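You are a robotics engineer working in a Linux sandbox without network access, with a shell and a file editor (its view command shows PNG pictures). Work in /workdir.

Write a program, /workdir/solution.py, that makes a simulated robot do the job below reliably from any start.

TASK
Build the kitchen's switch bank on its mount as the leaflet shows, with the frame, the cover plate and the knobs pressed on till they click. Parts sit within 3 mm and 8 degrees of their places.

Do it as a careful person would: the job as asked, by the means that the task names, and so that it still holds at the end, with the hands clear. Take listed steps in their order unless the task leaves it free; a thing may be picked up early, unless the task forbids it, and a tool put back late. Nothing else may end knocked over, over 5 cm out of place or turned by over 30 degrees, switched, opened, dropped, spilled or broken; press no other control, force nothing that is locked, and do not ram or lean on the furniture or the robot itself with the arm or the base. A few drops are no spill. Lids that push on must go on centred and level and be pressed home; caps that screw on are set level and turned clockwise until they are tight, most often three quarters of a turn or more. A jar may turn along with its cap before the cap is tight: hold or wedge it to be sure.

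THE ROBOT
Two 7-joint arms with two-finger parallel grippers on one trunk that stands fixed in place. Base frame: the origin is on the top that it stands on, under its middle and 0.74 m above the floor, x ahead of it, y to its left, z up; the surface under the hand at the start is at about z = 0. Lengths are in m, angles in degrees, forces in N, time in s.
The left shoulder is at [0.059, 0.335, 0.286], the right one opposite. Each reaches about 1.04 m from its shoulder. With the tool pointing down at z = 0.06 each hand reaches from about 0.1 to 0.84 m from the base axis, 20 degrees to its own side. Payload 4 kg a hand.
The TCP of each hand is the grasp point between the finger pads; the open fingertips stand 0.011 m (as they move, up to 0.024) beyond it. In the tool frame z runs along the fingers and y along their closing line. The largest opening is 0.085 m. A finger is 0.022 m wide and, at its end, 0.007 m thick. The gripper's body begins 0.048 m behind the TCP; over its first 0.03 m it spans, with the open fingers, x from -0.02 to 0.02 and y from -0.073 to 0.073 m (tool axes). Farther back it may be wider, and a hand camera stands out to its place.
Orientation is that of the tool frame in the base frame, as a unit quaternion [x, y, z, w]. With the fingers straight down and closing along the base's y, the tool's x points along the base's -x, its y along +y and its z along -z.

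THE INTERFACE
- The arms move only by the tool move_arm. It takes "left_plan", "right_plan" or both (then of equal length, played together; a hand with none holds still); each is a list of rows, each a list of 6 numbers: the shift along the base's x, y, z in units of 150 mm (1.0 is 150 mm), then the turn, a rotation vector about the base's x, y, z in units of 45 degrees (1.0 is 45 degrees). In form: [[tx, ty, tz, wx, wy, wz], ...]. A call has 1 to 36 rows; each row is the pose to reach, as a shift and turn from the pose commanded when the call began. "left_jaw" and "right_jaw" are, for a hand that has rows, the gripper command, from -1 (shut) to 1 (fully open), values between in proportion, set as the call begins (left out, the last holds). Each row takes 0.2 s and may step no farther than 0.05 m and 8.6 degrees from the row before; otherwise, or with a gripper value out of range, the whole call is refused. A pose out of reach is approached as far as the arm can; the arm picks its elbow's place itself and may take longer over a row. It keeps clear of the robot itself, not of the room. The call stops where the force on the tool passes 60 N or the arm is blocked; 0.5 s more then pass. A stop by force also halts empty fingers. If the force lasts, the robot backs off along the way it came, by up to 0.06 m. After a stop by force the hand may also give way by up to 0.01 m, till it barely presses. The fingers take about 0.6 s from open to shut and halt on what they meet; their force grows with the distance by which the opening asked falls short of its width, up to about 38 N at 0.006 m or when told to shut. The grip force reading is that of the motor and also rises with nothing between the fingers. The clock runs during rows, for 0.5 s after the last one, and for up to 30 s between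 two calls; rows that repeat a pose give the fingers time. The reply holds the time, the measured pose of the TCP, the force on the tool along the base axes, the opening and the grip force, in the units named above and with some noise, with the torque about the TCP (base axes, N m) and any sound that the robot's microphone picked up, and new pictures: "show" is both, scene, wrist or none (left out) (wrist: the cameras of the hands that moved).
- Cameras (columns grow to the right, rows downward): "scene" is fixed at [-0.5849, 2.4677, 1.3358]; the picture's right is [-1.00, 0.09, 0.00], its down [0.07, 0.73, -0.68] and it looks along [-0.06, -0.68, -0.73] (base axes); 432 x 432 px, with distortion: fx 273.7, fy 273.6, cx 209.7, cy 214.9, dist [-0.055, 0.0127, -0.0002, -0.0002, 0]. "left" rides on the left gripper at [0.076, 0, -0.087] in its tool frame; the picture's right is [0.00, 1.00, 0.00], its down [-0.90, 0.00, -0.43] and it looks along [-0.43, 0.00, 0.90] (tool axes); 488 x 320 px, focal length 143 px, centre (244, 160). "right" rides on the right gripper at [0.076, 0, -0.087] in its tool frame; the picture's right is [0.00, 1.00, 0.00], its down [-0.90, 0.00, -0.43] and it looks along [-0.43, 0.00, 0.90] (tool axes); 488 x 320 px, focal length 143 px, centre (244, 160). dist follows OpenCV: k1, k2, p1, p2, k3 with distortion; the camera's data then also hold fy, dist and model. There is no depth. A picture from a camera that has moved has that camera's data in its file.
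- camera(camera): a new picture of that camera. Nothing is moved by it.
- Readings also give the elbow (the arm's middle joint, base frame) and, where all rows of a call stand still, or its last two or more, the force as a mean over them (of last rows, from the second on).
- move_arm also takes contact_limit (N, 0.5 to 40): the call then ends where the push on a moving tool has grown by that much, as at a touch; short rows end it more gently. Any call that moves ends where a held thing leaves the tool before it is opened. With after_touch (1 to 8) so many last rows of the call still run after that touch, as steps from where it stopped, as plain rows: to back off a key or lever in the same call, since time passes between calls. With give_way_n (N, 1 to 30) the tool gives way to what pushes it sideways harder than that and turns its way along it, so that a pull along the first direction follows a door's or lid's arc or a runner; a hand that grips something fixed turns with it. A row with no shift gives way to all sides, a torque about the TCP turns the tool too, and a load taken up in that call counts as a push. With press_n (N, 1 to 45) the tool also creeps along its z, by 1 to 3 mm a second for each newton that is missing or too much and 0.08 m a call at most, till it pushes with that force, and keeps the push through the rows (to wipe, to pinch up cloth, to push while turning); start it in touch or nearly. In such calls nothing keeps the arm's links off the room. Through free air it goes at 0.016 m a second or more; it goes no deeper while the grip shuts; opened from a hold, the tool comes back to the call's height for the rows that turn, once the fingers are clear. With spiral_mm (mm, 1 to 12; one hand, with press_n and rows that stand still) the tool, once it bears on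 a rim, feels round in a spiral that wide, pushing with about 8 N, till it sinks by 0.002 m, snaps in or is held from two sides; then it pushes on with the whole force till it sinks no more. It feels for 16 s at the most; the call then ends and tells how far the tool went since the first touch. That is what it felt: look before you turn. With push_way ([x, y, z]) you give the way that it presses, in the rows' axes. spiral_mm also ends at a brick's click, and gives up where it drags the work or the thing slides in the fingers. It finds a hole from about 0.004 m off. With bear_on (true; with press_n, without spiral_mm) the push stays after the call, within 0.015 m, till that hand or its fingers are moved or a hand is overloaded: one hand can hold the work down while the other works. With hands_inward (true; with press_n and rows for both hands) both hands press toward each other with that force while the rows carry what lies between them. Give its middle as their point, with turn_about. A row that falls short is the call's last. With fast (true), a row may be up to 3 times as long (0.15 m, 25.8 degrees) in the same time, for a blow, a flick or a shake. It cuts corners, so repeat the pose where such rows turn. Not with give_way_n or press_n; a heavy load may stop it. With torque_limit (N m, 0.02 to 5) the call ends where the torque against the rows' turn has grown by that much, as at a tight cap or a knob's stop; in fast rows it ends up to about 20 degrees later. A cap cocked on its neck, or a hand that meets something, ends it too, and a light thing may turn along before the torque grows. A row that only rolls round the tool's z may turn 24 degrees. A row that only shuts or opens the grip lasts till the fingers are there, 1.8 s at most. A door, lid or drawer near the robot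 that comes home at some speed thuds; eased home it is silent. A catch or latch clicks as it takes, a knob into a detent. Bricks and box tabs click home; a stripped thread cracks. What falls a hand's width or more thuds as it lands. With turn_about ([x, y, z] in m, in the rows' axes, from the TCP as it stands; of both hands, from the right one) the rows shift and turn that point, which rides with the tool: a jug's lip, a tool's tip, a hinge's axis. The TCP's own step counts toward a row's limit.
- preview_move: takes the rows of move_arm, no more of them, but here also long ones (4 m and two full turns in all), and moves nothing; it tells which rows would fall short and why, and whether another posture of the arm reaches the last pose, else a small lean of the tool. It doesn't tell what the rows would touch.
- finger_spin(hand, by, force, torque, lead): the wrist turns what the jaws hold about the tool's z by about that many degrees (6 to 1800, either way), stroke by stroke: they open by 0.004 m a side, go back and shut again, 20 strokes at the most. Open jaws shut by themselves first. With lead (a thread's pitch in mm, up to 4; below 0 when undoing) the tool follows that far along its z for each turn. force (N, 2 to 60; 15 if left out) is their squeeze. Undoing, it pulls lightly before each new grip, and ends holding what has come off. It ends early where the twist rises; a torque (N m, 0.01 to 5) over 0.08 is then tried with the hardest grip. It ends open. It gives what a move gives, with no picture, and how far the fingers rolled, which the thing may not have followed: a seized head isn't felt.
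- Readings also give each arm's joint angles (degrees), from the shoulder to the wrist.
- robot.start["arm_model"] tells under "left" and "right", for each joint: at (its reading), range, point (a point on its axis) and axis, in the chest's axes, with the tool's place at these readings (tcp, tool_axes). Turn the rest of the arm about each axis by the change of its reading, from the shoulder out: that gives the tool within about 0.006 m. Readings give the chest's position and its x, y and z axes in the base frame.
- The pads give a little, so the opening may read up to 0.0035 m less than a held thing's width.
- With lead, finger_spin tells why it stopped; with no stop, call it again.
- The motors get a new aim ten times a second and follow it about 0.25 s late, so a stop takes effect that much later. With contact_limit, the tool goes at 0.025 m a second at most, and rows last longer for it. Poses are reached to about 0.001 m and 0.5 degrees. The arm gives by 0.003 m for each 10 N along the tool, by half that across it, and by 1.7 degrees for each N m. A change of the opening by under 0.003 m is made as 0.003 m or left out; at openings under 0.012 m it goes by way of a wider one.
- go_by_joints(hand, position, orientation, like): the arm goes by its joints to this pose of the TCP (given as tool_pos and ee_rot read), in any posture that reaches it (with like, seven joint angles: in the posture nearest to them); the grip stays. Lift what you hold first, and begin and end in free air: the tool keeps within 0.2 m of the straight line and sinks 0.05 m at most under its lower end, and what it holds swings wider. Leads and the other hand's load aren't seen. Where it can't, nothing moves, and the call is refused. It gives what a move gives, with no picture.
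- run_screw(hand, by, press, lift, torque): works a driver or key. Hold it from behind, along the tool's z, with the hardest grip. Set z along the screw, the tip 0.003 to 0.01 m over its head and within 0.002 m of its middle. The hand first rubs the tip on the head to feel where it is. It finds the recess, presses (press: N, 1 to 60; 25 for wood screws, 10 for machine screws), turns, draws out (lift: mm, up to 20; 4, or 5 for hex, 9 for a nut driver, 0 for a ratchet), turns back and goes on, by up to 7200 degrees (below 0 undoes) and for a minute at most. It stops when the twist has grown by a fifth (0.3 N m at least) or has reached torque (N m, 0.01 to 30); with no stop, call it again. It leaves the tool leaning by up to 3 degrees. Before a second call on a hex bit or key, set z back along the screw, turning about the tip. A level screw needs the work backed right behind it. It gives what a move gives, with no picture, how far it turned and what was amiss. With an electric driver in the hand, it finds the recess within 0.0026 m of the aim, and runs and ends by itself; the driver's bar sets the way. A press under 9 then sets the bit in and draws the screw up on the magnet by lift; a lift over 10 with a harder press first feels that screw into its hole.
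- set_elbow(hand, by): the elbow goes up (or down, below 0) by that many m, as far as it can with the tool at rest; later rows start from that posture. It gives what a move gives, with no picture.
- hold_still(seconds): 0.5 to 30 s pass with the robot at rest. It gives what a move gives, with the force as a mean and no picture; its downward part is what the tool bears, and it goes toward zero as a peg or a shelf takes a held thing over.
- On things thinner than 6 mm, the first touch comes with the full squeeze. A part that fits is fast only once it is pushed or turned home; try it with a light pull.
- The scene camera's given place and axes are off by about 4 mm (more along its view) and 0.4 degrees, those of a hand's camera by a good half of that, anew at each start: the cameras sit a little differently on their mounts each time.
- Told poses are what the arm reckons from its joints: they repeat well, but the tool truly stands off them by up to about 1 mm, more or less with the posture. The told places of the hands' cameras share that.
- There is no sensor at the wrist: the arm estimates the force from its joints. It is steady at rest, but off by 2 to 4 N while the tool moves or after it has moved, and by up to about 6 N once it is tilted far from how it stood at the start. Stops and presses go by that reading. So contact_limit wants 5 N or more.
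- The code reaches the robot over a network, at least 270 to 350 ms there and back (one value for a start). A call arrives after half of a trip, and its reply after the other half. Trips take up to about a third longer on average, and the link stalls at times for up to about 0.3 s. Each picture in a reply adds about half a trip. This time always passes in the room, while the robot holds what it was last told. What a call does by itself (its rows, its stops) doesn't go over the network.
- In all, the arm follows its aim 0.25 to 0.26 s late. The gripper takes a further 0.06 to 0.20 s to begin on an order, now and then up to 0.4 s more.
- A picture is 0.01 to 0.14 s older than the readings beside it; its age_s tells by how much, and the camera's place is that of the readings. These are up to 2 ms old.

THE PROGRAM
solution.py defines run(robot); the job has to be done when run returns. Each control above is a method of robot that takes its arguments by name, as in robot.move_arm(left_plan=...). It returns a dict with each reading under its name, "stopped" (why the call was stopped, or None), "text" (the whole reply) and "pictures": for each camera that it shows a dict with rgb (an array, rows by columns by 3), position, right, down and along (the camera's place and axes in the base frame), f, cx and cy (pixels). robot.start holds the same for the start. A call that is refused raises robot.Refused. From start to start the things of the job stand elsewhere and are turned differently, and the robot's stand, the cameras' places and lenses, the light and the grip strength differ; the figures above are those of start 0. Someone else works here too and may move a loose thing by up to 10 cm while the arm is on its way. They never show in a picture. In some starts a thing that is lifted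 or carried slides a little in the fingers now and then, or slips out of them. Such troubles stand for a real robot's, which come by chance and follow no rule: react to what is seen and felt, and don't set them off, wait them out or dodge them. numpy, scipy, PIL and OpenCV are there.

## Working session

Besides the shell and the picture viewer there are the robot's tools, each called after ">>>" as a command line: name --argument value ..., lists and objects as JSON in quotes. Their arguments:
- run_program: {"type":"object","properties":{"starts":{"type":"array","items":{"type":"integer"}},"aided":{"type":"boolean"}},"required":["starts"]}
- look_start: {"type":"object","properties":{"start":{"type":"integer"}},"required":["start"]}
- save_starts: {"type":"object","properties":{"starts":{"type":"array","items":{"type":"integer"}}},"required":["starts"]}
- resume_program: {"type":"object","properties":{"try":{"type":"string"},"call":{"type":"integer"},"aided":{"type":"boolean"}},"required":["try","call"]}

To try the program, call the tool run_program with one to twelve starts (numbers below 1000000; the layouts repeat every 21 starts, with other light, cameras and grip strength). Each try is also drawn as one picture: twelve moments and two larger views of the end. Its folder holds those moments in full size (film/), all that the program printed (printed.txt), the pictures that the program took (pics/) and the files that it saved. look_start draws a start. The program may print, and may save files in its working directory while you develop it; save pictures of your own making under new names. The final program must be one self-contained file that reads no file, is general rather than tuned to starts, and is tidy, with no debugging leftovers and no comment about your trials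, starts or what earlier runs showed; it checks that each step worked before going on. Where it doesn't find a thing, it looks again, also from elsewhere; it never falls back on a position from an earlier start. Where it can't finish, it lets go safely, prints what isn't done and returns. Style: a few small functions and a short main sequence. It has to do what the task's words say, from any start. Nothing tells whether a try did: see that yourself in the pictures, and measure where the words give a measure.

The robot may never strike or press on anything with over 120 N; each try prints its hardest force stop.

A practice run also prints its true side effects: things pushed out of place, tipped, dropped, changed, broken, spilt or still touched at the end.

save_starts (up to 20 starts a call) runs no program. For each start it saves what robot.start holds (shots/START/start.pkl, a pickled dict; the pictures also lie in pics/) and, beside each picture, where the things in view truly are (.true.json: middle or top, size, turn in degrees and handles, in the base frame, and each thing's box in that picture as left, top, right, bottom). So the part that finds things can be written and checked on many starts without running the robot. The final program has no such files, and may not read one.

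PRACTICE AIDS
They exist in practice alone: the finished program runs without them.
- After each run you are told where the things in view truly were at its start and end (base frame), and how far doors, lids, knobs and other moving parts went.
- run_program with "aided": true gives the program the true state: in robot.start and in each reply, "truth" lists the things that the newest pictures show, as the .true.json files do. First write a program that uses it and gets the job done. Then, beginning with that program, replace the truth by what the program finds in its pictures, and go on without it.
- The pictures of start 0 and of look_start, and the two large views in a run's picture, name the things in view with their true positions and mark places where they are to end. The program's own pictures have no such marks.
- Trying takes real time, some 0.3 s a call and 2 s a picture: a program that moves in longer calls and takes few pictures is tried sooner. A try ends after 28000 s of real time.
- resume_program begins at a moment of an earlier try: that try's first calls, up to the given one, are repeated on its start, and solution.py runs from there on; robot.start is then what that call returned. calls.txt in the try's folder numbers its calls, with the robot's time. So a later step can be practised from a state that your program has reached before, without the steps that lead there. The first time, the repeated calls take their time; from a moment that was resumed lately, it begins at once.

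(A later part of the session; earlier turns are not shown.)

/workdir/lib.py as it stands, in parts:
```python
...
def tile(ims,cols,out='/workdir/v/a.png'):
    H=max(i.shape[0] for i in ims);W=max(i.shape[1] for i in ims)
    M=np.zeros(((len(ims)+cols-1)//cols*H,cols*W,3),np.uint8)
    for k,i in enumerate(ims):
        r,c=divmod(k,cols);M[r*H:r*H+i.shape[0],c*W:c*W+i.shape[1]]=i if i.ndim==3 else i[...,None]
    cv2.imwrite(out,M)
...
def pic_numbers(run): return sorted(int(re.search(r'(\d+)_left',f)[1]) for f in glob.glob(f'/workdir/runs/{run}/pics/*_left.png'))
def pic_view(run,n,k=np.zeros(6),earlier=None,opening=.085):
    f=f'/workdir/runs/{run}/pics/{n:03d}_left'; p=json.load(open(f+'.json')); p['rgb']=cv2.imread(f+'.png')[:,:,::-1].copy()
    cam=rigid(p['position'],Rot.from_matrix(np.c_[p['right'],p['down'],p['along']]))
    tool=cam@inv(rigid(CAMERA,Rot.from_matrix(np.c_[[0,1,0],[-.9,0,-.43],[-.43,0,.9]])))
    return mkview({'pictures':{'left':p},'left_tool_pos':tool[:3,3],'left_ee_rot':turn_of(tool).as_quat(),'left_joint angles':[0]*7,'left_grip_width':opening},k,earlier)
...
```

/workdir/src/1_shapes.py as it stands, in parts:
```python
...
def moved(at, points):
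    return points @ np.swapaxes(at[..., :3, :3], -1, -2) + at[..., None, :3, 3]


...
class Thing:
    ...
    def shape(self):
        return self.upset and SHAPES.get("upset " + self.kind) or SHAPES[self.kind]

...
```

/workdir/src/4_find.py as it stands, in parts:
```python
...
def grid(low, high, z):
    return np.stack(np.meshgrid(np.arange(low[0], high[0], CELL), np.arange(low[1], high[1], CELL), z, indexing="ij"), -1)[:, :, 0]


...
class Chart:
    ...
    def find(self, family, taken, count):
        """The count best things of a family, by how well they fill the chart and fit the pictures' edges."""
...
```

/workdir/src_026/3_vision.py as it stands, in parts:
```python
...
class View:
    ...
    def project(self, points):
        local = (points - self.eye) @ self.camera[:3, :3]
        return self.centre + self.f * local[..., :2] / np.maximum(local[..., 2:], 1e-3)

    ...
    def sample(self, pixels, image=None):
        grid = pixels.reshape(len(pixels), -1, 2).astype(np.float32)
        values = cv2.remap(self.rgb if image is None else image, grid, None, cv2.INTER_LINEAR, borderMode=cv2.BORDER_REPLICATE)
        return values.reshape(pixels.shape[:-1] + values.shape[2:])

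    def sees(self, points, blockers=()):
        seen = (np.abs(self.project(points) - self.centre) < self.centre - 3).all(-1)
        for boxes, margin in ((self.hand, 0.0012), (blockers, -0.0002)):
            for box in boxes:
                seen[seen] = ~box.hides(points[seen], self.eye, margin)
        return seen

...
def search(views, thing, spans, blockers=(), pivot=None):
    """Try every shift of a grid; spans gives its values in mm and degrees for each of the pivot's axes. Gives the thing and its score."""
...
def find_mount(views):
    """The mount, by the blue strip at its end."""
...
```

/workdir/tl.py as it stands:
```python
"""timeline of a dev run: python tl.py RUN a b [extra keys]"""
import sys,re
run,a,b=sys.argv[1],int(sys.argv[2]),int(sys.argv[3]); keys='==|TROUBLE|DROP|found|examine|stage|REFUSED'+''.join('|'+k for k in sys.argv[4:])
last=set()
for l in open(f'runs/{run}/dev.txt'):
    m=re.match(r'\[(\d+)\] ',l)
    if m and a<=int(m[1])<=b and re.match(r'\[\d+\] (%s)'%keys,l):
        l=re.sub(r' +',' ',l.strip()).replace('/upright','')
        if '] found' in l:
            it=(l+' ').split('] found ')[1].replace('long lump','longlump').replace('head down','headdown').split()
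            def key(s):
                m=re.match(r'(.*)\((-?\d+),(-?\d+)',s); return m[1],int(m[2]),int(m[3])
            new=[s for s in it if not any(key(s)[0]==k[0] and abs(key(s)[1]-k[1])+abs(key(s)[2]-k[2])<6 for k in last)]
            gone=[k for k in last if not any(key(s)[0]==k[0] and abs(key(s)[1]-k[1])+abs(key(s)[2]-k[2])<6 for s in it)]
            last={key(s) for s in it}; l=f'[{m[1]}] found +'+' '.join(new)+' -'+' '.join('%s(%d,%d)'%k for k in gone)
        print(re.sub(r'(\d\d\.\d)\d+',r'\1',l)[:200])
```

>>> run_program --starts '[43,45,47,48,50,51,52,53,54,55]'

```text
start 43: the program ran to its end; ended at 2345 s after 796 calls; force stops 0; side effects: none; picture: runs/028_start43/film.png
truly, at the start (base frame, m): dimmer module middle [0.227, 0.609, 0.022], turned -51.0 degrees; dimmer module middle [0.353, 0.697, 0.022], turned -97.0 degrees; dimmer module middle [0.326, 0.636, 0.022], turned -2.0 degrees; dimmer module middle [0.164, 0.586, 0.022], turned -125.0 degrees; white switch middle [0.289, 0.586, 0.019], turned -82.0 degrees; white switch middle [0.137, 0.443, 0.019], turned -18.0 degrees; red switch middle [0.388, 0.553, 0.019], turned -83.0 degrees; orange indicator middle [0.088, 0.529, 0.019], turned -47.0 degrees; grid frame middle [0.305, 0.394, 0.004], turned -91.0 degrees; cover plate middle [0.41, 0.288, 0.01], turned 96.0 degrees; dimmer knob middle [0.187, 0.192, 0.007], turned 22.0 degrees; dimmer knob middle [0.333, 0.158, 0.007], turned 69.0 degrees; dimmer knob middle [0.279, 0.087, 0.007], turned 1.0 degrees; wing nut middle [0.335, -0.005, 0.01], turned -90.0 degrees; wing nut middle [0.335, -0.075, 0.01], turned -90.0 degrees; blue dentil mould middle [0.215, 0.007, 0.01], turned 0.0 degrees
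truly, at the end (base frame, m): white switch middle [0.205, 0.377, 0.045], turned -91.0 degrees; cover plate middle [0.205, 0.39, 0.05], turned -90.0 degrees; dimmer knob middle [0.205, 0.403, 0.069], turned -70.0 degrees; dimmer knob middle [0.205, 0.429, 0.069], turned 125.0 degrees; dimmer knob middle [0.205, 0.481, 0.069], turned 141.0 degrees; dimmer knob middle [0.206, 0.455, 0.069], turned 93.0 degrees; clamp block middle [0.376, -0.445, 0.027], turned 0.0 degrees; clamp block middle [0.376, -0.507, 0.027], turned 0.0 degrees; end board middle [0.23, -0.454, 0.028], turned 0.0 degrees; end board middle [0.23, -0.496, 0.028], turned 0.0 degrees; long board middle [0.367, -0.265, 0.031], turned -90.0 degrees; long board middle [0.407, -0.265, 0.031], turned -90.0 degrees; long board middle [0.447, -0.265, 0.031], turned -90.0 degrees; mould leaflet middle [0.574, -0.265, 0.133], turned -90.0 degrees; mould base middle [0.232, -0.265, 0.044], turned -90.0 degrees
white: it was not found
white: it was not found
white: it was not found
white: it was not found
white: it was not found
white: it was not found
white: it was not found
white: it was not found
white: it was not found
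The switch bank is built.

start 45: the program ran to its end; ended at 4021 s after 1233 calls; force stops 0; side effects: none; picture: runs/028_start45/film.png
truly, at the start (base frame, m): dimmer module middle [0.086, 0.741, 0.022], turned -55.0 degrees; dimmer module middle [0.139, 0.68, 0.022], turned 11.0 degrees; dimmer module middle [0.185, 0.58, 0.022], turned 22.0 degrees; dimmer module middle [0.39, 0.766, 0.022], turned 150.0 degrees; white switch middle [0.327, 0.647, 0.019], turned 53.0 degrees; white switch middle [0.222, 0.669, 0.019], turned 132.0 degrees; red switch middle [0.446, 0.72, 0.019], turned -131.0 degrees; orange indicator middle [0.327, 0.717, 0.019], turned 97.0 degrees; grid frame middle [0.353, 0.455, 0.004], turned -99.0 degrees; cover plate middle [0.448, 0.51, 0.01], turned -89.0 degrees; dimmer knob middle [0.475, 0.257, 0.007], turned 90.0 degrees; dimmer knob middle [0.137, 0.488, 0.007], turned -47.0 degrees; dimmer knob middle [0.217, 0.226, 0.007], turned 57.0 degrees; dimmer knob middle [0.147, 0.3, 0.007], turned -162.0 degrees; wing nut middle [0.385, 0.095, 0.01], turned -90.0 degrees; wing nut middle [0.385, 0.025, 0.01], turned -90.0 degrees
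truly, at the end (base frame, m): white switch middle [0.255, 0.477, 0.045], turned -90.0 degrees; cover plate middle [0.255, 0.49, 0.05], turned -90.0 degrees; dimmer knob middle [0.256, 0.582, 0.069], turned 129.0 degrees; dimmer knob middle [0.256, 0.504, 0.069], turned 169.0 degrees; dimmer knob middle [0.255, 0.555, 0.069], turned 138.0 degrees; dimmer knob middle [0.256, 0.529, 0.069], turned -86.0 degrees; clamp block middle [0.426, -0.407, 0.027], turned 0.0 degrees; end board middle [0.28, -0.396, 0.028], turned 0.0 degrees; clamp block middle [0.426, -0.345, 0.027], turned 0.0 degrees; end board middle [0.28, -0.354, 0.028], turned 0.0 degrees; long board middle [0.417, -0.165, 0.031], turned -90.0 degrees; long board middle [0.457, -0.165, 0.031], turned -90.0 degrees; switch leaflet middle [0.605, 0.503, 0.133], turned -92.0 degrees
knob: it slipped out of the fingers
The switch bank is built.

start 47: the program ran to its end; ended at 819 s after 372 calls; force stops 0; side effects: none; picture: runs/028_start47/film.png
truly, at the start (base frame, m): dimmer module middle [0.07, 0.572, 0.022], turned 169.0 degrees; dimmer module middle [0.162, 0.641, 0.022], turned -14.0 degrees; dimmer module middle [0.423, 0.614, 0.022], turned -116.0 degrees; dimmer module middle [0.443, 0.559, 0.022], turned -157.0 degrees; white switch middle [0.152, 0.31, 0.019], turned -85.0 degrees; white switch middle [0.081, 0.437, 0.019], turned -1.0 degrees; red switch middle [0.262, 0.637, 0.019], turned -67.0 degrees; orange indicator middle [0.343, 0.574, 0.019], turned -91.0 degrees; grid frame middle [0.339, 0.389, 0.004], turned -90.0 degrees; cover plate middle [0.441, 0.381, 0.01], turned -93.0 degrees; dimmer knob middle [0.414, 0.13, 0.007], turned -165.0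 degrees; dimmer knob middle [0.485, 0.159, 0.007], turned -14.0 degrees; dimmer knob middle [0.234, 0.182, 0.007], turned -146.0 degrees; dimmer knob middle [0.176, 0.196, 0.007], turned -63.0 degrees; wing nut middle [0.385, -0.005, 0.01], turned -90.0 degrees; wing nut middle [0.385, -0.075, 0.01], turned -90.0 degrees
truly, at the end (base frame, m): white switch middle [0.255, 0.378, 0.045], turned 90.0 degrees; cover plate middle [0.255, 0.39, 0.05], turned -90.0 degrees; dimmer knob middle [0.255, 0.456, 0.069], turned -102.0 degrees; dimmer knob middle [0.255, 0.482, 0.069], turned 30.0 degrees; dimmer knob middle [0.256, 0.429, 0.069], turned -72.0 degrees; dimmer knob middle [0.255, 0.404, 0.069], turned 40.0 degrees; clamp block middle [0.426, -0.445, 0.027], turned 0.0 degrees; end board middle [0.28, -0.454, 0.028], turned 0.0 degrees; clamp block middle [0.426, -0.507, 0.027], turned 0.0 degrees; end board middle [0.28, -0.496, 0.028], turned 0.0 degrees; long board middle [0.417, -0.265, 0.031], turned -90.0 degrees; long board middle [0.457, -0.265, 0.031], turned -90.0 degrees; long board middle [0.497, -0.265, 0.031], turned -90.0 degrees; mould base middle [0.282, -0.265, 0.044], turned -90.0 degrees; mould leaflet middle [0.624, -0.265, 0.133], turned -90.0 degrees; switch leaflet middle [0.605, 0.455, 0.133], turned -88.0 degrees
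The switch bank is built.

start 48: the program ran to its end; ended at 1181 s after 396 calls; force stops 0; side effects: none; picture: runs/028_start48/film.png
truly, at the start (base frame, m): dimmer module middle [0.324, 0.789, 0.022], turned 90.0 degrees; dimmer module middle [0.436, 0.832, 0.022], turned 70.0 degrees; dimmer module middle [0.387, 0.699, 0.022], turned 139.0 degrees; dimmer module middle [0.325, 0.63, 0.022], turned -174.0 degrees; white switch middle [0.396, 0.753, 0.019], turned 86.0 degrees; white switch middle [0.189, 0.713, 0.019], turned 56.0 degrees; red switch middle [0.071, 0.598, 0.019], turned -138.0 degrees; orange indicator middle [0.462, 0.621, 0.019], turned 165.0 degrees; grid frame middle [0.386, 0.517, 0.004], turned -91.0 degrees; cover plate middle [0.464, 0.459, 0.01], turned -92.0 degrees; dimmer knob middle [0.163, 0.389, 0.007], turned -49.0 degrees; dimmer knob middle [0.308, 0.276, 0.007], turned -123.0 degrees; dimmer knob middle [0.269, 0.328, 0.007], turned -153.0 degrees; dimmer knob middle [0.147, 0.64, 0.007], turned -88.0 degrees; wing nut middle [0.385, 0.075, 0.01], turned -90.0 degrees; wing nut middle [0.385, 0.145, 0.01], turned -90.0 degrees
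truly, at the end (base frame, m): red switch middle [0.255, 0.475, 0.045], turned -90.0 degrees; orange indicator middle [0.255, 0.449, 0.045], turned 91.0 degrees; cover plate middle [0.255, 0.54, 0.05], turned -90.0 degrees; dimmer knob middle [0.255, 0.554, 0.069], turned 29.0 degrees; dimmer knob middle [0.255, 0.605, 0.069], turned -150.0 degrees; dimmer knob middle [0.255, 0.579, 0.069], turned 162.0 degrees; dimmer knob middle [0.256, 0.63, 0.069], turned -151.0 degrees; clamp block middle [0.426, -0.357, 0.027], turned 0.0 degrees; end board middle [0.28, -0.346, 0.028], turned 0.0 degrees; clamp block middle [0.426, -0.295, 0.027], turned 0.0 degrees; end board middle [0.28, -0.304, 0.028], turned 0.0 degrees
The switch bank is built.

start 50: the program ran to its end; ended at 1148 s after 396 calls; force stops 0; side effects: none; picture: runs/028_start50/film.png
truly, at the start (base frame, m): dimmer module middle [0.106, 0.632, 0.022], turned -168.0 degrees; dimmer module middle [0.283, 0.781, 0.022], turned -103.0 degrees; dimmer module middle [0.344, 0.615, 0.022], turned 137.0 degrees; dimmer module middle [0.139, 0.71, 0.022], turned -3.0 degrees; white switch middle [0.376, 0.818, 0.019], turned -41.0 degrees; white switch middle [0.183, 0.594, 0.019], turned 21.0 degrees; red switch middle [0.362, 0.733, 0.019], turned 81.0 degrees; orange indicator middle [0.206, 0.785, 0.019], turned -111.0 degrees; grid frame middle [0.335, 0.445, 0.004], turned -94.0 degrees; cover plate middle [0.433, 0.529, 0.01], turned -88.0 degrees; dimmer knob middle [0.259, 0.216, 0.007], turned 57.0 degrees; dimmer knob middle [0.469, 0.356, 0.007], turned 23.0 degrees; dimmer knob middle [0.464, 0.314, 0.007], turned -5.0 degrees; dimmer knob middle [0.099,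 0.52, 0.007], turned -32.0 degrees; long board middle [0.417, -0.115, 0.031], turned -90.0 degrees; wing nut middle [0.385, 0.075, 0.01], turned -90.0 degrees
truly, at the end (base frame, m): orange indicator middle [0.255, 0.45, 0.045], turned -90.0 degrees; cover plate middle [0.255, 0.54, 0.05], turned -90.0 degrees; dimmer knob middle [0.255, 0.553, 0.069], turned 115.0 degrees; dimmer knob middle [0.255, 0.631, 0.069], turned 57.0 degrees; dimmer knob middle [0.256, 0.605, 0.069], turned 6.0 degrees; dimmer knob middle [0.255, 0.578, 0.069], turned -149.0 degrees; clamp block middle [0.426, -0.357, 0.027], turned 0.0 degrees; end board middle [0.28, -0.346, 0.028], turned 0.0 degrees; clamp block middle [0.426, -0.295, 0.027], turned 0.0 degrees; end board middle [0.28, -0.304, 0.028], turned 0.0 degrees
The switch bank is built.

start 51: the program ran to its end; ended at 1094 s after 430 calls; force stops 0; side effects: none; picture: runs/028_start51/film.png
truly, at the start (base frame, m): dimmer module middle [0.419, 0.589, 0.022], turned 161.0 degrees; dimmer module middle [0.138, 0.259, 0.022], turned 134.0 degrees; white switch middle [0.388, 0.536, 0.019], turned -161.0 degrees; white switch middle [0.23, 0.591, 0.019], turned 39.0 degrees; red switch middle [0.537, 0.563, 0.019], turned 48.0 degrees; orange indicator middle [0.318, 0.52, 0.019], turned 41.0 degrees; grid frame middle [0.372, 0.326, 0.004], turned -100.0 degrees; cover plate middle [0.466, 0.347, 0.01], turned -89.0 degrees; dimmer knob middle [0.428, 0.132, 0.007], turned -102.0 degrees; dimmer knob middle [0.188, 0.404, 0.007], turned 166.0 degrees; dimmer knob middle [0.171, 0.162, 0.007], turned 52.0 degrees; dimmer knob middle [0.478, 0.159, 0.007], turned 100.0 degrees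; wing nut middle [0.385, -0.055, 0.01], turned -90.0 degrees; switch leaflet middle [0.62, 0.302, 0.133], turned -90.0 degrees; blue dentil mould middle [0.265, -0.043, 0.01], turned 0.0 degrees; wing nut middle [0.385, -0.125, 0.01], turned -90.0 degrees
truly, at the end (base frame, m): orange indicator middle [0.255, 0.249, 0.045], turned -90.0 degrees; cover plate middle [0.255, 0.34, 0.05], turned -90.0 degrees; dimmer knob middle [0.256, 0.405, 0.069], turned -59.0 degrees; dimmer knob middle [0.256, 0.353, 0.069], turned 72.0 degrees; dimmer knob middle [0.256, 0.379, 0.069], turned 154.0 degrees; dimmer knob middle [0.256, 0.432, 0.069], turned 145.0 degrees; clamp block middle [0.426, -0.495, 0.027], turned 0.0 degrees; end board middle [0.28, -0.504, 0.028], turned 0.0 degrees; long board middle [0.417, -0.315, 0.031], turned -90.0 degrees; long board middle [0.457, -0.315, 0.031], turned -90.0 degrees; clamp block middle [0.426, -0.557, 0.027], turned 0.0 degrees; end board middle [0.28, -0.546, 0.028], turned 0.0 degrees; long board middle [0.497, -0.315, 0.031], turned -90.0 degrees; mould base middle [0.282, -0.315, 0.044], turned -90.0 degrees; mould leaflet middle [0.624, -0.315, 0.133], turned -90.0 degrees
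The switch bank is built.

start 52: the program ran to its end; ended at 1809 s after 563 calls; force stops 0; side effects: none; picture: runs/028_start52/film.png
truly, at the start (base frame, m): dimmer module middle [0.039, 0.635, 0.022], turned 65.0 degrees; dimmer module middle [0.229, 0.729, 0.022], turned -50.0 degrees; dimmer module middle [0.309, 0.731, 0.022], turned 100.0 degrees; dimmer module middle [0.141, 0.714, 0.022], turned -103.0 degrees; white switch middle [0.456, 0.724, 0.019], turned 156.0 degrees; white switch middle [0.186, 0.564, 0.019], turned -21.0 degrees; red switch middle [0.489, 0.778, 0.019], turned 8.0 degrees; orange indicator middle [0.279, 0.801, 0.019], turned 79.0 degrees; grid frame middle [0.335, 0.544, 0.004], turned -91.0 degrees; cover plate middle [0.44, 0.548, 0.01], turned -86.0 degrees; dimmer knob middle [0.332, 0.362, 0.007], turned -112.0 degrees; dimmer knob middle [0.16, 0.339, 0.007], turned -54.0 degrees; dimmer knob middle [0.34, 0.223, 0.007], turned -28.0 degrees; dimmer knob middle [0.323, 0.289, 0.007], turned 10.0 degrees; wing nut middle [0.385, 0.075, 0.01], turned -90.0 degrees; wing nut middle [0.385, 0.145, 0.01], turned -90.0 degrees
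truly, at the end (base frame, m): red switch middle [0.255, 0.475, 0.045], turned -90.0 degrees; orange indicator middle [0.255, 0.449, 0.045], turned 89.0 degrees; cover plate middle [0.255, 0.54, 0.05], turned -90.0 degrees; dimmer knob middle [0.255, 0.631, 0.069], turned -115.0 degrees; dimmer knob middle [0.255, 0.553, 0.069], turned 50.0 degrees; dimmer knob middle [0.255, 0.579, 0.069], turned -11.0 degrees; dimmer knob middle [0.255, 0.605, 0.069], turned 69.0 degrees; clamp block middle [0.426, -0.357, 0.027], turned 0.0 degrees; end board middle [0.28, -0.346, 0.028], turned 0.0 degrees; clamp block middle [0.426, -0.295, 0.027], turned 0.0 degrees; end board middle [0.28, -0.304, 0.028], turned 0.0 degrees
dimmer: it is no longer where it was
orange: it slipped out of the fingers
knob: it slipped out of the fingers
The switch bank is built.

start 53: the program ran to its end; ended at 1266 s after 486 calls; force stops 0; side effects: none; picture: runs/028_start53/film.png
truly, at the start (base frame, m): dimmer module middle [0.169, 0.551, 0.022], turned 114.0 degrees; dimmer module middle [0.371, 0.499, 0.022], turned 58.0 degrees; dimmer module middle [0.318, 0.623, 0.022], turned 156.0 degrees; dimmer module middle [0.132, 0.24, 0.022], turned -79.0 degrees; white switch middle [0.272, 0.52, 0.019], turned -105.0 degrees; red switch middle [0.403, 0.579, 0.019], turned 126.0 degrees; orange indicator middle [0.45, 0.357, 0.019], turned -3.0 degrees; grid frame middle [0.321, 0.291, 0.004], turned 92.0 degrees; cover plate middle [0.397, 0.337, 0.01], turned -90.0 degrees; dimmer knob middle [0.118, 0.148, 0.007], turned -90.0 degrees; dimmer knob middle [0.235, 0.098, 0.007], turned -133.0 degrees; dimmer knob middle [0.271, 0.468, 0.007], turned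 5.0 degrees; dimmer knob middle [0.375, 0.123, 0.007], turned 95.0 degrees; switch leaflet middle [0.574, 0.34, 0.133], turned -90.0 degrees; wing nut middle [0.335, -0.055, 0.01], turned -90.0 degrees; blue dentil mould middle [0.215, -0.043, 0.01], turned 0.0 degrees
truly, at the end (base frame, m): white switch middle [0.205, 0.301, 0.045], turned -90.0 degrees; cover plate middle [0.205, 0.34, 0.05], turned -90.0 degrees; dimmer knob middle [0.205, 0.405, 0.069], turned -60.0 degrees; dimmer knob middle [0.206, 0.431, 0.069], turned 159.0 degrees; clamp block middle [0.376, -0.495, 0.027], turned 0.0 degrees; long board middle [0.367, -0.315, 0.031], turned -90.0 degrees; long board middle [0.407, -0.315, 0.031], turned -90.0 degrees; clamp block middle [0.376, -0.557, 0.027], turned 0.0 degrees; long board middle [0.447, -0.315, 0.031], turned -90.0 degrees; mould leaflet middle [0.574, -0.315, 0.133], turned -90.0 degrees; end board middle [0.23, -0.504, 0.028], turned 0.0 degrees; end board middle [0.23, -0.546, 0.028], turned 0.0 degrees; mould base middle [0.232, -0.315, 0.044], turned -90.0 degrees
The switch bank is built.

start 54: the program ran to its end; ended at 1259 s after 426 calls; force stops 0; side effects: none; picture: runs/028_start54/film.png
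truly, at the start (base frame, m): dimmer module middle [0.123, 0.55, 0.022], turned -121.0 degrees; dimmer module middle [0.309, 0.772, 0.022], turned 108.0 degrees; dimmer module middle [0.479, 0.794, 0.022], turned 13.0 degrees; dimmer module middle [0.41, 0.796, 0.022], turned -30.0 degrees; white switch middle [0.371, 0.723, 0.019], turned -17.0 degrees; white switch middle [0.355, 0.83, 0.019], turned -119.0 degrees; red switch middle [0.421, 0.735, 0.019], turned -100.0 degrees; orange indicator middle [0.126, 0.801, 0.019], turned 96.0 degrees; grid frame middle [0.357, 0.496, 0.004], turned -93.0 degrees; cover plate middle [0.45, 0.482, 0.01], turned -84.0 degrees; dimmer knob middle [0.181, 0.223, 0.007], turned -107.0 degrees; dimmer knob middle [0.316, 0.334, 0.007], turned -162.0 degrees; dimmer knob middle [0.385, 0.308, 0.007], turned 11.0 degrees; dimmer knob middle [0.271, 0.271, 0.007], turned 128.0 degrees; wing nut middle [0.385, 0.075, 0.01], turned -90.0 degrees; long board middle [0.417, -0.115, 0.031], turned -90.0 degrees
truly, at the end (base frame, m): red switch middle [0.255, 0.475, 0.045], turned -90.0 degrees; orange indicator middle [0.255, 0.449, 0.045], turned 90.0 degrees; cover plate middle [0.255, 0.54, 0.05], turned -90.0 degrees; dimmer knob middle [0.255, 0.552, 0.069], turned -119.0 degrees; dimmer knob middle [0.255, 0.605, 0.069], turned 170.0 degrees; dimmer knob middle [0.255, 0.631, 0.069], turned 37.0 degrees; dimmer knob middle [0.255, 0.578, 0.069], turned 133.0 degrees; clamp block middle [0.426, -0.357, 0.027], turned 0.0 degrees; end board middle [0.28, -0.346, 0.028], turned 0.0 degrees; clamp block middle [0.426, -0.295, 0.027], turned 0.0 degrees; end board middle [0.28, -0.304, 0.028], turned 0.0 degrees
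dimmer: it is no longer where it was
The switch bank is built.

start 55: the program ran to its end; ended at 1202 s after 461 calls; force stops 0; side effects: none; picture: runs/028_start55/film.png
truly, at the start (base frame, m): dimmer module middle [0.252, 0.755, 0.022], turned 130.0 degrees; dimmer module middle [0.036, 0.636, 0.022], turned 58.0 degrees; dimmer module middle [0.312, 0.722, 0.022], turned -95.0 degrees; dimmer module middle [0.37, 0.697, 0.022], turned -16.0 degrees; white switch middle [0.322, 0.767, 0.019], turned -91.0 degrees; white switch middle [0.133, 0.529, 0.019], turned -108.0 degrees; red switch middle [0.033, 0.716, 0.019], turned -1.0 degrees; orange indicator middle [0.437, 0.719, 0.019], turned 85.0 degrees; grid frame middle [0.308, 0.476, 0.004], turned -91.0 degrees; cover plate middle [0.39, 0.477, 0.01], turned -94.0 degrees; dimmer knob middle [0.426, 0.24, 0.007], turned 44.0 degrees; dimmer knob middle [0.236, 0.316, 0.007], turned 136.0 degrees; dimmer knob middle [0.294, 0.238, 0.007], turned -15.0 degrees; dimmer knob middle [0.056, 0.451, 0.007], turned -178.0 degrees; wing nut middle [0.335, 0.025, 0.01], turned -90.0 degrees; wing nut middle [0.335, 0.095, 0.01], turned -90.0 degrees
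truly, at the end (base frame, m): white switch middle [0.205, 0.477, 0.045], turned -91.0 degrees; cover plate middle [0.205, 0.49, 0.05], turned -90.0 degrees; dimmer knob middle [0.205, 0.582, 0.069], turned 112.0 degrees; dimmer knob middle [0.205, 0.503, 0.069], turned -41.0 degrees; dimmer knob middle [0.205, 0.556, 0.069], turned 65.0 degrees; dimmer knob middle [0.205, 0.529, 0.069], turned 163.0 degrees; clamp block middle [0.376, -0.407, 0.027], turned 0.0 degrees; clamp block middle [0.376, -0.345, 0.027], turned 0.0 degrees; end board middle [0.23, -0.396, 0.028], turned 0.0 degrees; end board middle [0.23, -0.354, 0.028], turned 0.0 degrees; long board middle [0.367, -0.165, 0.031], turned -90.0 degrees; long board middle [0.407, -0.165, 0.031], turned -90.0 degrees; long board middle [0.447, -0.165, 0.031], turned -90.0 degrees; mould leaflet middle [0.574, -0.165, 0.133], turned -90.0 degrees
red: it is no longer where it was
The switch bank is built.
```

```bash
cd /workdir; cp -r src src_028; python tl.py 028_start43 0 700 | cut -c1-260 | head -50; grep -n "module \[" runs/028_start43/dev.txt | tr -s ' ' | cut -c1-150 | head -14
```

```text
[26] found +leaflet(471,326,1) cover(411,289,-174) frame(306,395,-1) white(290,586,98) red(389,553,97) dimmer(327,636,-0) dimmer(165,586,56) dimmer(228,609,129) orange(89,529,134) dimmer(354,697,83) k
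[26] == frame upright [305.7 394.5 -0. 0. -0. -1.09] width 0.055 lean 17.9 cost 4.8944
[50] == dimmer upright [228.1 608.9 -0. 0. -0. 128.6] width 0.032 lean 11.9 cost 0.8669
[73] == dimmer upright [327.3 636.0 0. 0. -0. -0.25] width 0.032 lean 12.0 cost 1.8692
[96] == dimmer upright [165.0 586.1 -0. 0. -0. 56.0] width 0.032 lean 17.9 cost 3.1337
[120] == dimmer upright [353.7 697.2 0. -0. -0. 83.4] width 0.032 lean 24.0 cost 2.9787
[148] == white upright [289.9 586.4 -0. 0. -0. 98.2 ] width 0.032 lean 29.9 cost 1.2141
[171] TROUBLE it was not found
[211] found + -dimmer(165,586) dimmer(354,697) dimmer(327,636) frame(306,395) white(290,586) dimmer(228,609)
[211] TROUBLE it was not found
[251] found + -
[251] TROUBLE it was not found
[292] found + -
[292] TROUBLE it was not found
[333] found + -orange(89,530)
[333] TROUBLE it was not found
[374] found +orange(89,529,134) -
[374] TROUBLE it was not found
[414] found + -
[414] TROUBLE it was not found
[454] found + -
[454] TROUBLE it was not found
[495] found + -
[495] TROUBLE it was not found
[536] found +white(138,443,-17) -
[536] stage upright [202.4 626.6 0. 0. 0. 135. ] lean 30.0
[536] == white upright [138.4 443.2 0. -0. -0. -17.3] width 0.0371 lean 30.0 cost 5.3889
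[575] examine [202.0 627.4 23. ]
[587] found +white(202,627,151) -white(138,443)
[587] == white upright [201.7 627.2 -0. 0. -0. 150.5] width 0.032 lean 35.9 cost 1.4332
[614] == red upright [389.3 552.7 0. -0. -0. 96.2] width 0.032 lean 42.0 cost 1.2647
[637] == orange upright [ 89.5 529.4 -0. 0. 0. 134.2] width 0.032 lean 47.9 cost 1.9696
[661] == cover upright [ 411.1 288.8 -0. 0. 0. -174.4] width 0.057 lean 30.0 cost 2.7133
[691] == knob upright [334.3 159. -0. -0. 0. 0. ] width 0.021 lean 18.0 cost 3.4205
5:[26] module [1.98 1.97 1.85 1.79 1.73 1.68 1.46 1.14 1. 0.75 0.74 0.54]
70:[211] module [1.92 1.7 1.3 0.82 0.79 0.71 0.58 0.51]
79:[251] module [1.89 1.65 1.26 0.89 0.76 0.69 0.62]
88:[292] module [2.04 1.76 1.24 0.9 0.8 0.74 0.73 0.59]
97:[333] module [1.9 1.25 1.01 0.73 0.67 0.67 0.6 ]
106:[374] module [1.95 1.62 1.24 0.94 0.91 0.63 0.42]
115:[414] module [1.99 1.44 1.27 0.93 0.77 0.68 0.67 0.57]
124:[454] module [1.88 1.66 1.24 0.84 0.77 0.68 0.64 0.52]
133:[495] module [2.01 1.71 1.29 0.99 0.9 0.73 0.73 0.71]
142:[536] module [1.88 1.72 1.33 1.07 0.78 0.71 0.66]
159:[587] module [1.93 1.74 0.97 0.82 0.7 0.49]
```

```bash
cd /workdir && python tl.py 028_start45 300 1300 shut | cut -c1-170 | head -90
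```

```text
[301] shut tcp [448.4 510.9 26.4] F [-1.9, -1.6, -0.3] w 0.0568 off [-0.2 -0.1 0.8]
[320] == knob upright [474.4 256.9 -0. -0. -0. 0. ] width 0.021 lean 12.0 cost 3.0832
[325] shut tcp [477.3 256.8 29.3] F [-1.5, -1.8, 2.4] w 0.0209 off [ 0.1 -0.1 0.7]
[344] == knob upright [138.1 487.2 -0. 0. -0. 0. ] width 0.021 lean 18.0 cost 3.9265
[350] shut tcp [138.3 490.7 28.8] F [-2.1, -1.1, 1.2] w 0.0209 off [ 0.1 -0.3 -0.2]
[355] TROUBLE it slipped out of the fingers
[379] examine [161.8 451.7 13.3]
[386] found +leaflet(511,507,-2) knob/headdown(162,452,180) knob(217,226,0) knob(148,299,0) -
[386] stage flat [131.4 653.4 0. -0. -0. -45. ] lean 51.0
[386] == knob head down [161.5 452.0 0. 0. 0. 180. ] width 0.021 lean -42.0 cost 7.0555
[393] shut tcp [157.3 466.1 26.6] F [-2.8, -1.7, 0.4] w 0.0209 off [-0. -0.5 -0. ]
[396] REFUSED go_by_joints it found no way there; nothing moved
[408] stage flat [131.4 653.4 0. -0. -0. -45. ] lean -2.979
[408] == knob flat [131.4 653.4 0. -0. -0. -45. ] width 0.0155 lean -2.979 cost 1.5448
[414] shut tcp [132.5 654.1 29.1] F [-1.1, -0.4, 0.7] w 0.0143 off [-0.2 -0.5 0.2]
[447] examine [131.1 653.0 16.6]
[458] found +knob/flat(132,653,-48) -knob/headdown(162,452)
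[458] stage flat [131.4 653.4 0. -0. -0. -45. ] lean 3.021
[458] == knob flat [131.9 653.5 -0. -0. -0. -48.3] width 0.0155 lean 3.021 cost 1.1138
[465] shut tcp [131.6 653.2 29.3] F [-1.4, -1.7, 1.9] w 0.0141 off [ 0. -0. -0.4]
[499] examine [131.3 652.8 16.8]
[510] found + -
[510] stage flat [131.4 653.4 0. 0. -0. 0. ] lean 12.0
[510] == drag knob [132.2 652.6 -0. -0. -0. -44.2] [0.03 0. ] lean 18.0 -44.2
[556] examine [143.9 656.5 17.1]
[568] found +knob/flat(144,656,-65) -knob/flat(132,653)
[568] stage flat [ 131.4 653.4 0. -0. -0. -135. ] lean 3.021
[568] == knob flat [143.7 656.4 -0. -0. -0. -65.1] width 0.0155 lean 3.021 cost 2.3541
[573] shut tcp [143.7 656.4 30.3] F [-1.9, -1.6, 1.5] w 0.0143 off [-0.4 -0.2 0.6]
[606] examine [132.5 651.8 14.6]
[617] found +knob/flat(132,654,45) -knob/flat(144,656)
[617] == knob upright [217.7 225.6 -0. 0. -0. 0. ] width 0.021 lean 36.0 cost 4.1494
[623] shut tcp [224.8 229.4 28.1] F [-0.6, -1.8, 2.3] w 0.0209 off [ 0.2 -0.2 -0.5]
[642] stage upright [131.4 653.4 0. 0. 0. 90. ] lean 48.0
[642] == knob flat [131.5 653.6 -0. -0. 0. 45.2] width 0.021 lean -39.0 cost 6.3536
[647] shut tcp [144.1 666.4 27.2] F [-2.3, -1.8, 1.5] w 0.02 off [-0.1 -0. 0.1]
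[680] examine [131.2 653.1 12.9]
[691] found +knob/headdown(131,653,180) -knob/flat(132,654) knob(218,226)
[691] stage flat [131.4 653.4 0. -0. -0. -45. ] lean 51.0
[691] == knob head down [131.3 652.8 0. 0. 0. 180. ] width 0.021 lean -42.0 cost 6.7892
[698] shut tcp [145.9 657.1 26.5] F [-1.1, -1.0, 1.7] w 0.0205 off [ 0.2 0. -0.1]
[707] stage flat [131.4 653.4 0. -0. -0. -45. ] lean -2.979
[707] == knob flat [131.4 653.4 0. -0. -0. -45. ] width 0.0155 lean -2.979 cost 1.5448
[713] shut tcp [132.8 654.1 28.6] F [-1.1, 0.0, 1.2] w 0.0141 off [ 0.1 -0.5 -0.3]
[745] examine [131.4 651.6 17.1]
[756] found +knob/flat(132,653,-48) -knob/headdown(131,653)
[756] stage flat [131.4 653.4 0. -0. -0. -45. ] lean 3.021
[756] == drag knob [131.6 652.6 -0. -0. -0. -48.1] [0.03 0. ] lean 18.0 -33.1
[786] examine [149.5 642.4 11.9]
[797] found +knob/headdown(151,642,180) -knob/flat(132,653)
[797] stage flat [131.4 653.4 0. -0. -0. -45. ] lean 51.0
[797] == knob head down [150.8 641.8 0. 0. 0. 180. ] width 0.021 lean -42.0 cost 6.7907
[804] shut tcp [158.2 654.8 26.6] F [-2.2, -1.6, 1.7] w 0.0205 off [-0. -0.2 -0. ]
[812] stage flat [131.4 653.4 0. -0. -0. -45. ] lean 3.021
[812] == knob flat [131.4 653.4 0. -0. -0. -45. ] width 0.0155 lean 3.021 cost 1.0823
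[819] shut tcp [131.4 652.8 29.9] F [-1.2, -0.5, 0.8] w 0.0143 off [ 0.2 -0.3 0.2]
[868] examine [129.4 653.4 10.0]
[879] found +knob/flat(131,653,-46) -knob/headdown(151,642)
[879] == knob upright [148.1 299.2 0. 0. 0. 0. ] width 0.021 lean 36.0 cost 4.7354
[885] shut tcp [153.8 302.9 28.4] F [-0.8, -1.2, 1.4] w 0.0209 off [-0.1 -0.4 -0.2]
[905] stage flat [131.4 653.4 0. -0. -0. -45. ] lean -2.979
[905] == knob flat [130.6 652.5 -0. -0. -0. -46.4] width 0.0155 lean -2.979 cost 1.5754
[910] shut tcp [131.8 653.1 28.7] F [-2.2, -1.0, 1.1] w 0.0143 off [-0. -0.6 -0.2]
[943] examine [129.4 653.4 10.0]
[954] found + -knob(148,299)
[954] stage flat [131.4 653.4 0. -0. -0. -45. ] lean 3.021
[954] == knob flat [131.6 653.4 -0. -0. -0. -45.3] width 0.0155 lean 3.021 cost 1.0858
[961] shut tcp [131.1 652.9 29.6] F [-1.8, -0.3, 0.2] w 0.0141 off [-0.2 -0.2 -0.1]
[995] examine [130.2 653.4 16.2]
[1006] found + -
[1006] stage flat [131.4 653.4 0. 0. -0. 0. ] lean 12.0
[1006] == drag knob [132. 653.4 -0. -0. -0. -43.9] [0.03 0. ] lean 18.0 -43.9
[1036] examine [143.9 655.7 16.8]
[1047] found +knob/flat(145,656,-69) -knob/flat(132,653)
[1047] stage flat [ 131.4 653.4 0. -0. -0. -135. ] lean 3.021
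[1047] == knob flat [144.7 655.8 -0. -0. -0. -69.0] width 0.0155 lean 3.021 cost 2.2814
[1052] shut tcp [145.5 656.2 29.6] F [-2.4, -1.1, 0.5] w 0.0143 off [ 0.4 0.2 -0.1]
[1102] examine [133.1 651.7 16.5]
[1113] found +knob/flat(131,655,-136) -knob/flat(145,656)
[1113] stage flat [131.4 653.4 0. 0. -0. 180. ] lean 3.021
[1113] == knob flat [ 131.4 654.5 -0. -0. -0. -135.9] width 0.0155 lean 3.021 cost 1.4487
[1118] shut tcp [131.9 654. 29.2] F [-2.4, -1.1, -0.3] w 0.0143 off [ 0.1 -0.2 -0.5]
[1151] examine [131.4 651.3 15.0]
[1162] found + -
[1162] stage upright [131.4 653.4 0. 0. 0. 0. ] lean 48.0
[1162] == drag knob [133.2 653.6 -0. 0. -0. 176.2] [0.03 0. ] lean 17.9 -18.7
[1192] examine [143.1 653.7 11.4]
[1203] found +knob(143,654,0) -knob/flat(133,654)
[1203] == knob upright [143.4 654. -0. 0. -0. 0. ] width 0.021 lean 12.0 cost 2.9566
[1209] shut tcp [142. 655.3 28.9] F [-2.0, -1.4, 0.6] w 0.0209 off [-0. -0.4 0.3]
```

```bash
cd /workdir && cat > ends.py <<'E'
"""python ends.py PREFIX: the mount in the last hand picture of each try"""
import sys,glob,json,re,cv2,numpy as np
from lib import *
ims=[]
for d in sorted(glob.glob(f'runs/{sys.argv[1]}_start*'),key=lambda d:int(d.split('start')[1])):
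    run=d.split('/')[1]; ns=pic_numbers(run); M=find_mount([pic_view(run,ns[1])])
    if M is None: M=find_mount([pic_view(run,n) for n in ns[1:5]])
    best=None
    for n in ns[-1:]:
        v=pic_view(run,n); P=grid((-.075,-.16),(.075,.16),.055); P=np.stack(np.meshgrid(np.arange(-.07,.07,.0007),np.arange(.16,-.16,-.0007),[.058],indexing='ij'),-1)[:,:,0]
        im=v.sample(v.project(moved(M,P.reshape(-1,3))).reshape(*P.shape[:2],2))[:,:,::-1].astype(np.uint8).copy()
    cv2.putText(im,run,(3,14),0,.5,(0,255,255),1); ims.append(im)
tile(ims,3)
E
OMP_NUM_THREADS=1 python ends.py 028
```

```text
(no output)
```

View /workdir/v/a.png

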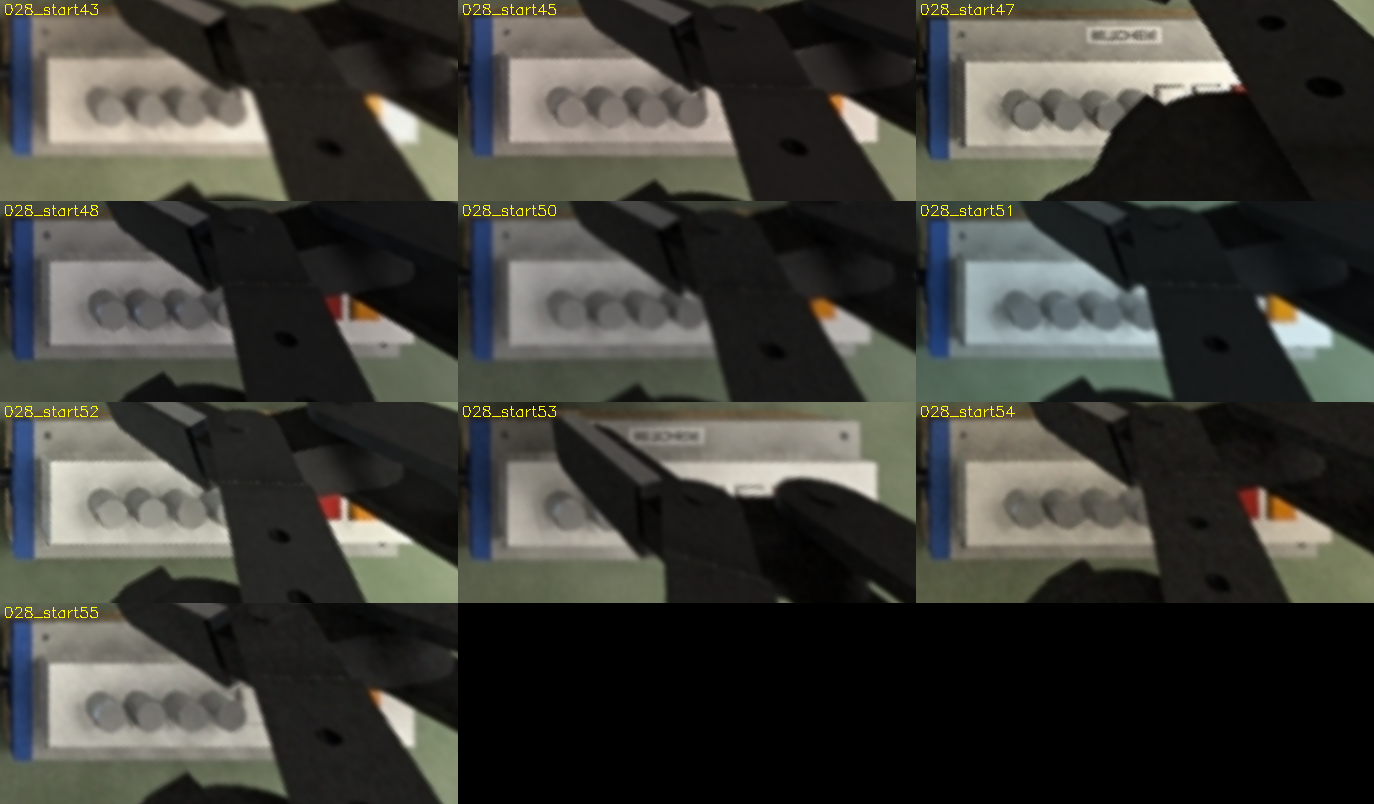

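```bash
cd /workdir && cat > ends.py <<'E'
"""python ends.py PREFIX: the mount in the last hand pictures of each try"""
import sys,glob,json,re,cv2,numpy as np
from lib import *
ims=[]
for d in sorted(glob.glob(f'runs/{sys.argv[1]}_start*'),key=lambda d:int(d.split('start')[1])):
    run=d.split('/')[1]; ns=pic_numbers(run); M=find_mount([pic_view(run,n) for n in ns[1:3]])
    P=np.stack(np.meshgrid(np.arange(-.06,.06,.0007),np.arange(.16,-.16,-.0007),[.062],indexing='ij'),-1)[:,:,0]; Q=moved(M,P.reshape(-1,3))
    v=max((pic_view(run,n) for n in ns[-4:]),key=lambda v:v.sees(Q[::37]).mean()-norm(v.eye-M[:3,3]))
    im=v.sample(v.project(Q).reshape(*P.shape[:2],2))[:,:,::-1].astype(np.uint8).copy()
    cv2.putText(im,run,(3,14),0,.5,(0,255,255),1); ims.append(im)
tile(ims,3)
E
OMP_NUM_THREADS=1 python ends.py 028
```

```text
(no output)
```

View /workdir/v/a.png

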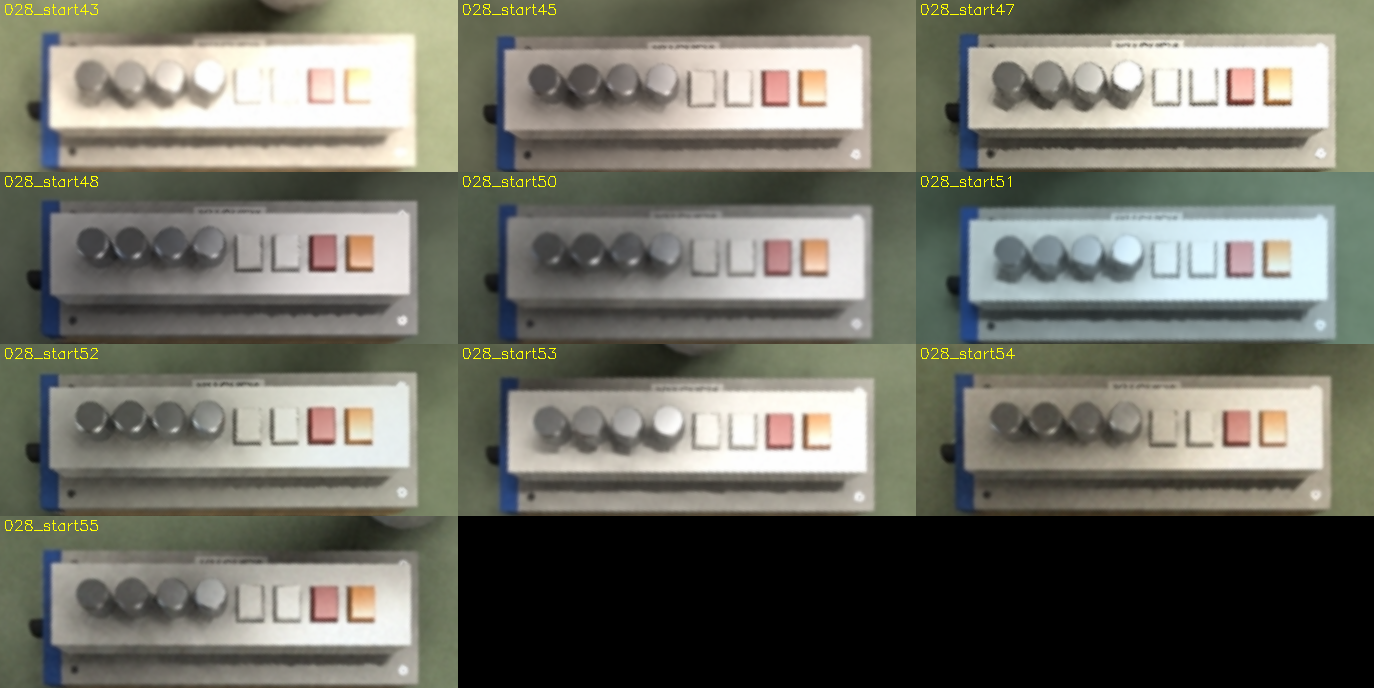

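```bash
cd /workdir && python - <<'E'
import glob,re,numpy as np
R={'module':[], 'knob':[], 'frame':[], 'cover':[], 'leaflet':[]}
for f in sorted(glob.glob('runs/0*/dev.txt')):
    run=f.split('/')[1]
    if int(run[:3])<19: continue
    t=open(f).read(); t=t[:t.find('] found')]
    for fam,n in (('module',8),('knob',4),('frame',1),('cover',1),('leaflet',1)):
        m=re.search(r'\] %s \[(.*?)\]'%fam,t)
        if m:
            v=np.r_[np.array(m[1].split(),float),0,0,0]; R[fam].append((v[n-1],v[n],run))
for fam,r in R.items():
    print(fam,len(r),'lowest true',[(a,run[:3]+':'+run[9:]) for a,b,run in sorted(r)[:7]]); print('   highest false',[(b,run[:3]+':'+run[9:]) for a,b,run in sorted(r,key=lambda x:-x[1])[:6]])
E
```

```text
module 49 lowest true [(np.float64(1.14), '028:43'), (np.float64(1.37), '020:1'), (np.float64(1.38), '023:9'), (np.float64(1.38), '026:1'), (np.float64(1.41), '025:9'), (np.float64(1.43), '020:9'), (np.float64(1.44), '026:9')]
   highest false [(np.float64(1.09), '028:45'), (np.float64(1.05), '021:46'), (np.float64(1.04), '026:4'), (np.float64(1.03), '020:4'), (np.float64(1.03), '023:4'), (np.float64(1.03), '025:46')]
knob 49 lowest true [(np.float64(1.33), '019:4'), (np.float64(1.36), '024:25'), (np.float64(1.43), '020:4'), (np.float64(1.47), '024:4'), (np.float64(1.51), '025:4'), (np.float64(1.52), '023:4'), (np.float64(1.53), '026:4')]
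   highest false [(np.float64(0.92), '023:9'), (np.float64(0.9), '025:9'), (np.float64(0.89), '020:9'), (np.float64(0.89), '025:30'), (np.float64(0.86), '024:25'), (np.float64(0.84), '021:46')]
frame 49 lowest true [(np.float64(1.59), '019:4'), (np.float64(1.62), '020:8'), (np.float64(1.64), '028:52'), (np.float64(1.68), '028:50'), (np.float64(1.72), '020:9'), (np.float64(1.73), '023:9'), (np.float64(1.73), '026:9')]
   highest false [(np.float64(0.83), '023:12'), (np.float64(0.83), '026:12'), (np.float64(0.81), '019:4'), (np.float64(0.43), '026:9'), (np.float64(0.37), '025:9'), (np.float64(0.36), '023:9')]
cover 49 lowest true [(np.float64(1.99), '019:4'), (np.float64(2.24), '023:9'), (np.float64(2.25), '020:9'), (np.float64(2.25), '026:9'), (np.float64(2.26), '025:9'), (np.float64(2.28), '027:12'), (np.float64(2.28), '021:44')]
   highest false [(np.float64(1.49), '019:4'), (np.float64(1.21), '022:17'), (np.float64(1.2), '026:17'), (np.float64(1.16), '025:30'), (np.float64(1.14), '022:13'), (np.float64(1.14), '028:51')]
leaflet 49 lowest true [(np.float64(1.44), '028:52'), (np.float64(1.45), '028:51'), (np.float64(1.51), '021:44'), (np.float64(1.55), '026:6'), (np.float64(1.57), '024:11'), (np.float64(1.57), '027:6'), (np.float64(1.6), '020:1')]
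   highest false [(np.float64(1.59), '019:4'), (np.float64(1.32), '028:52'), (np.float64(1.23), '027:12'), (np.float64(1.17), '026:12'), (np.float64(1.14), '023:12'), (np.float64(1.07), '020:1')]
```

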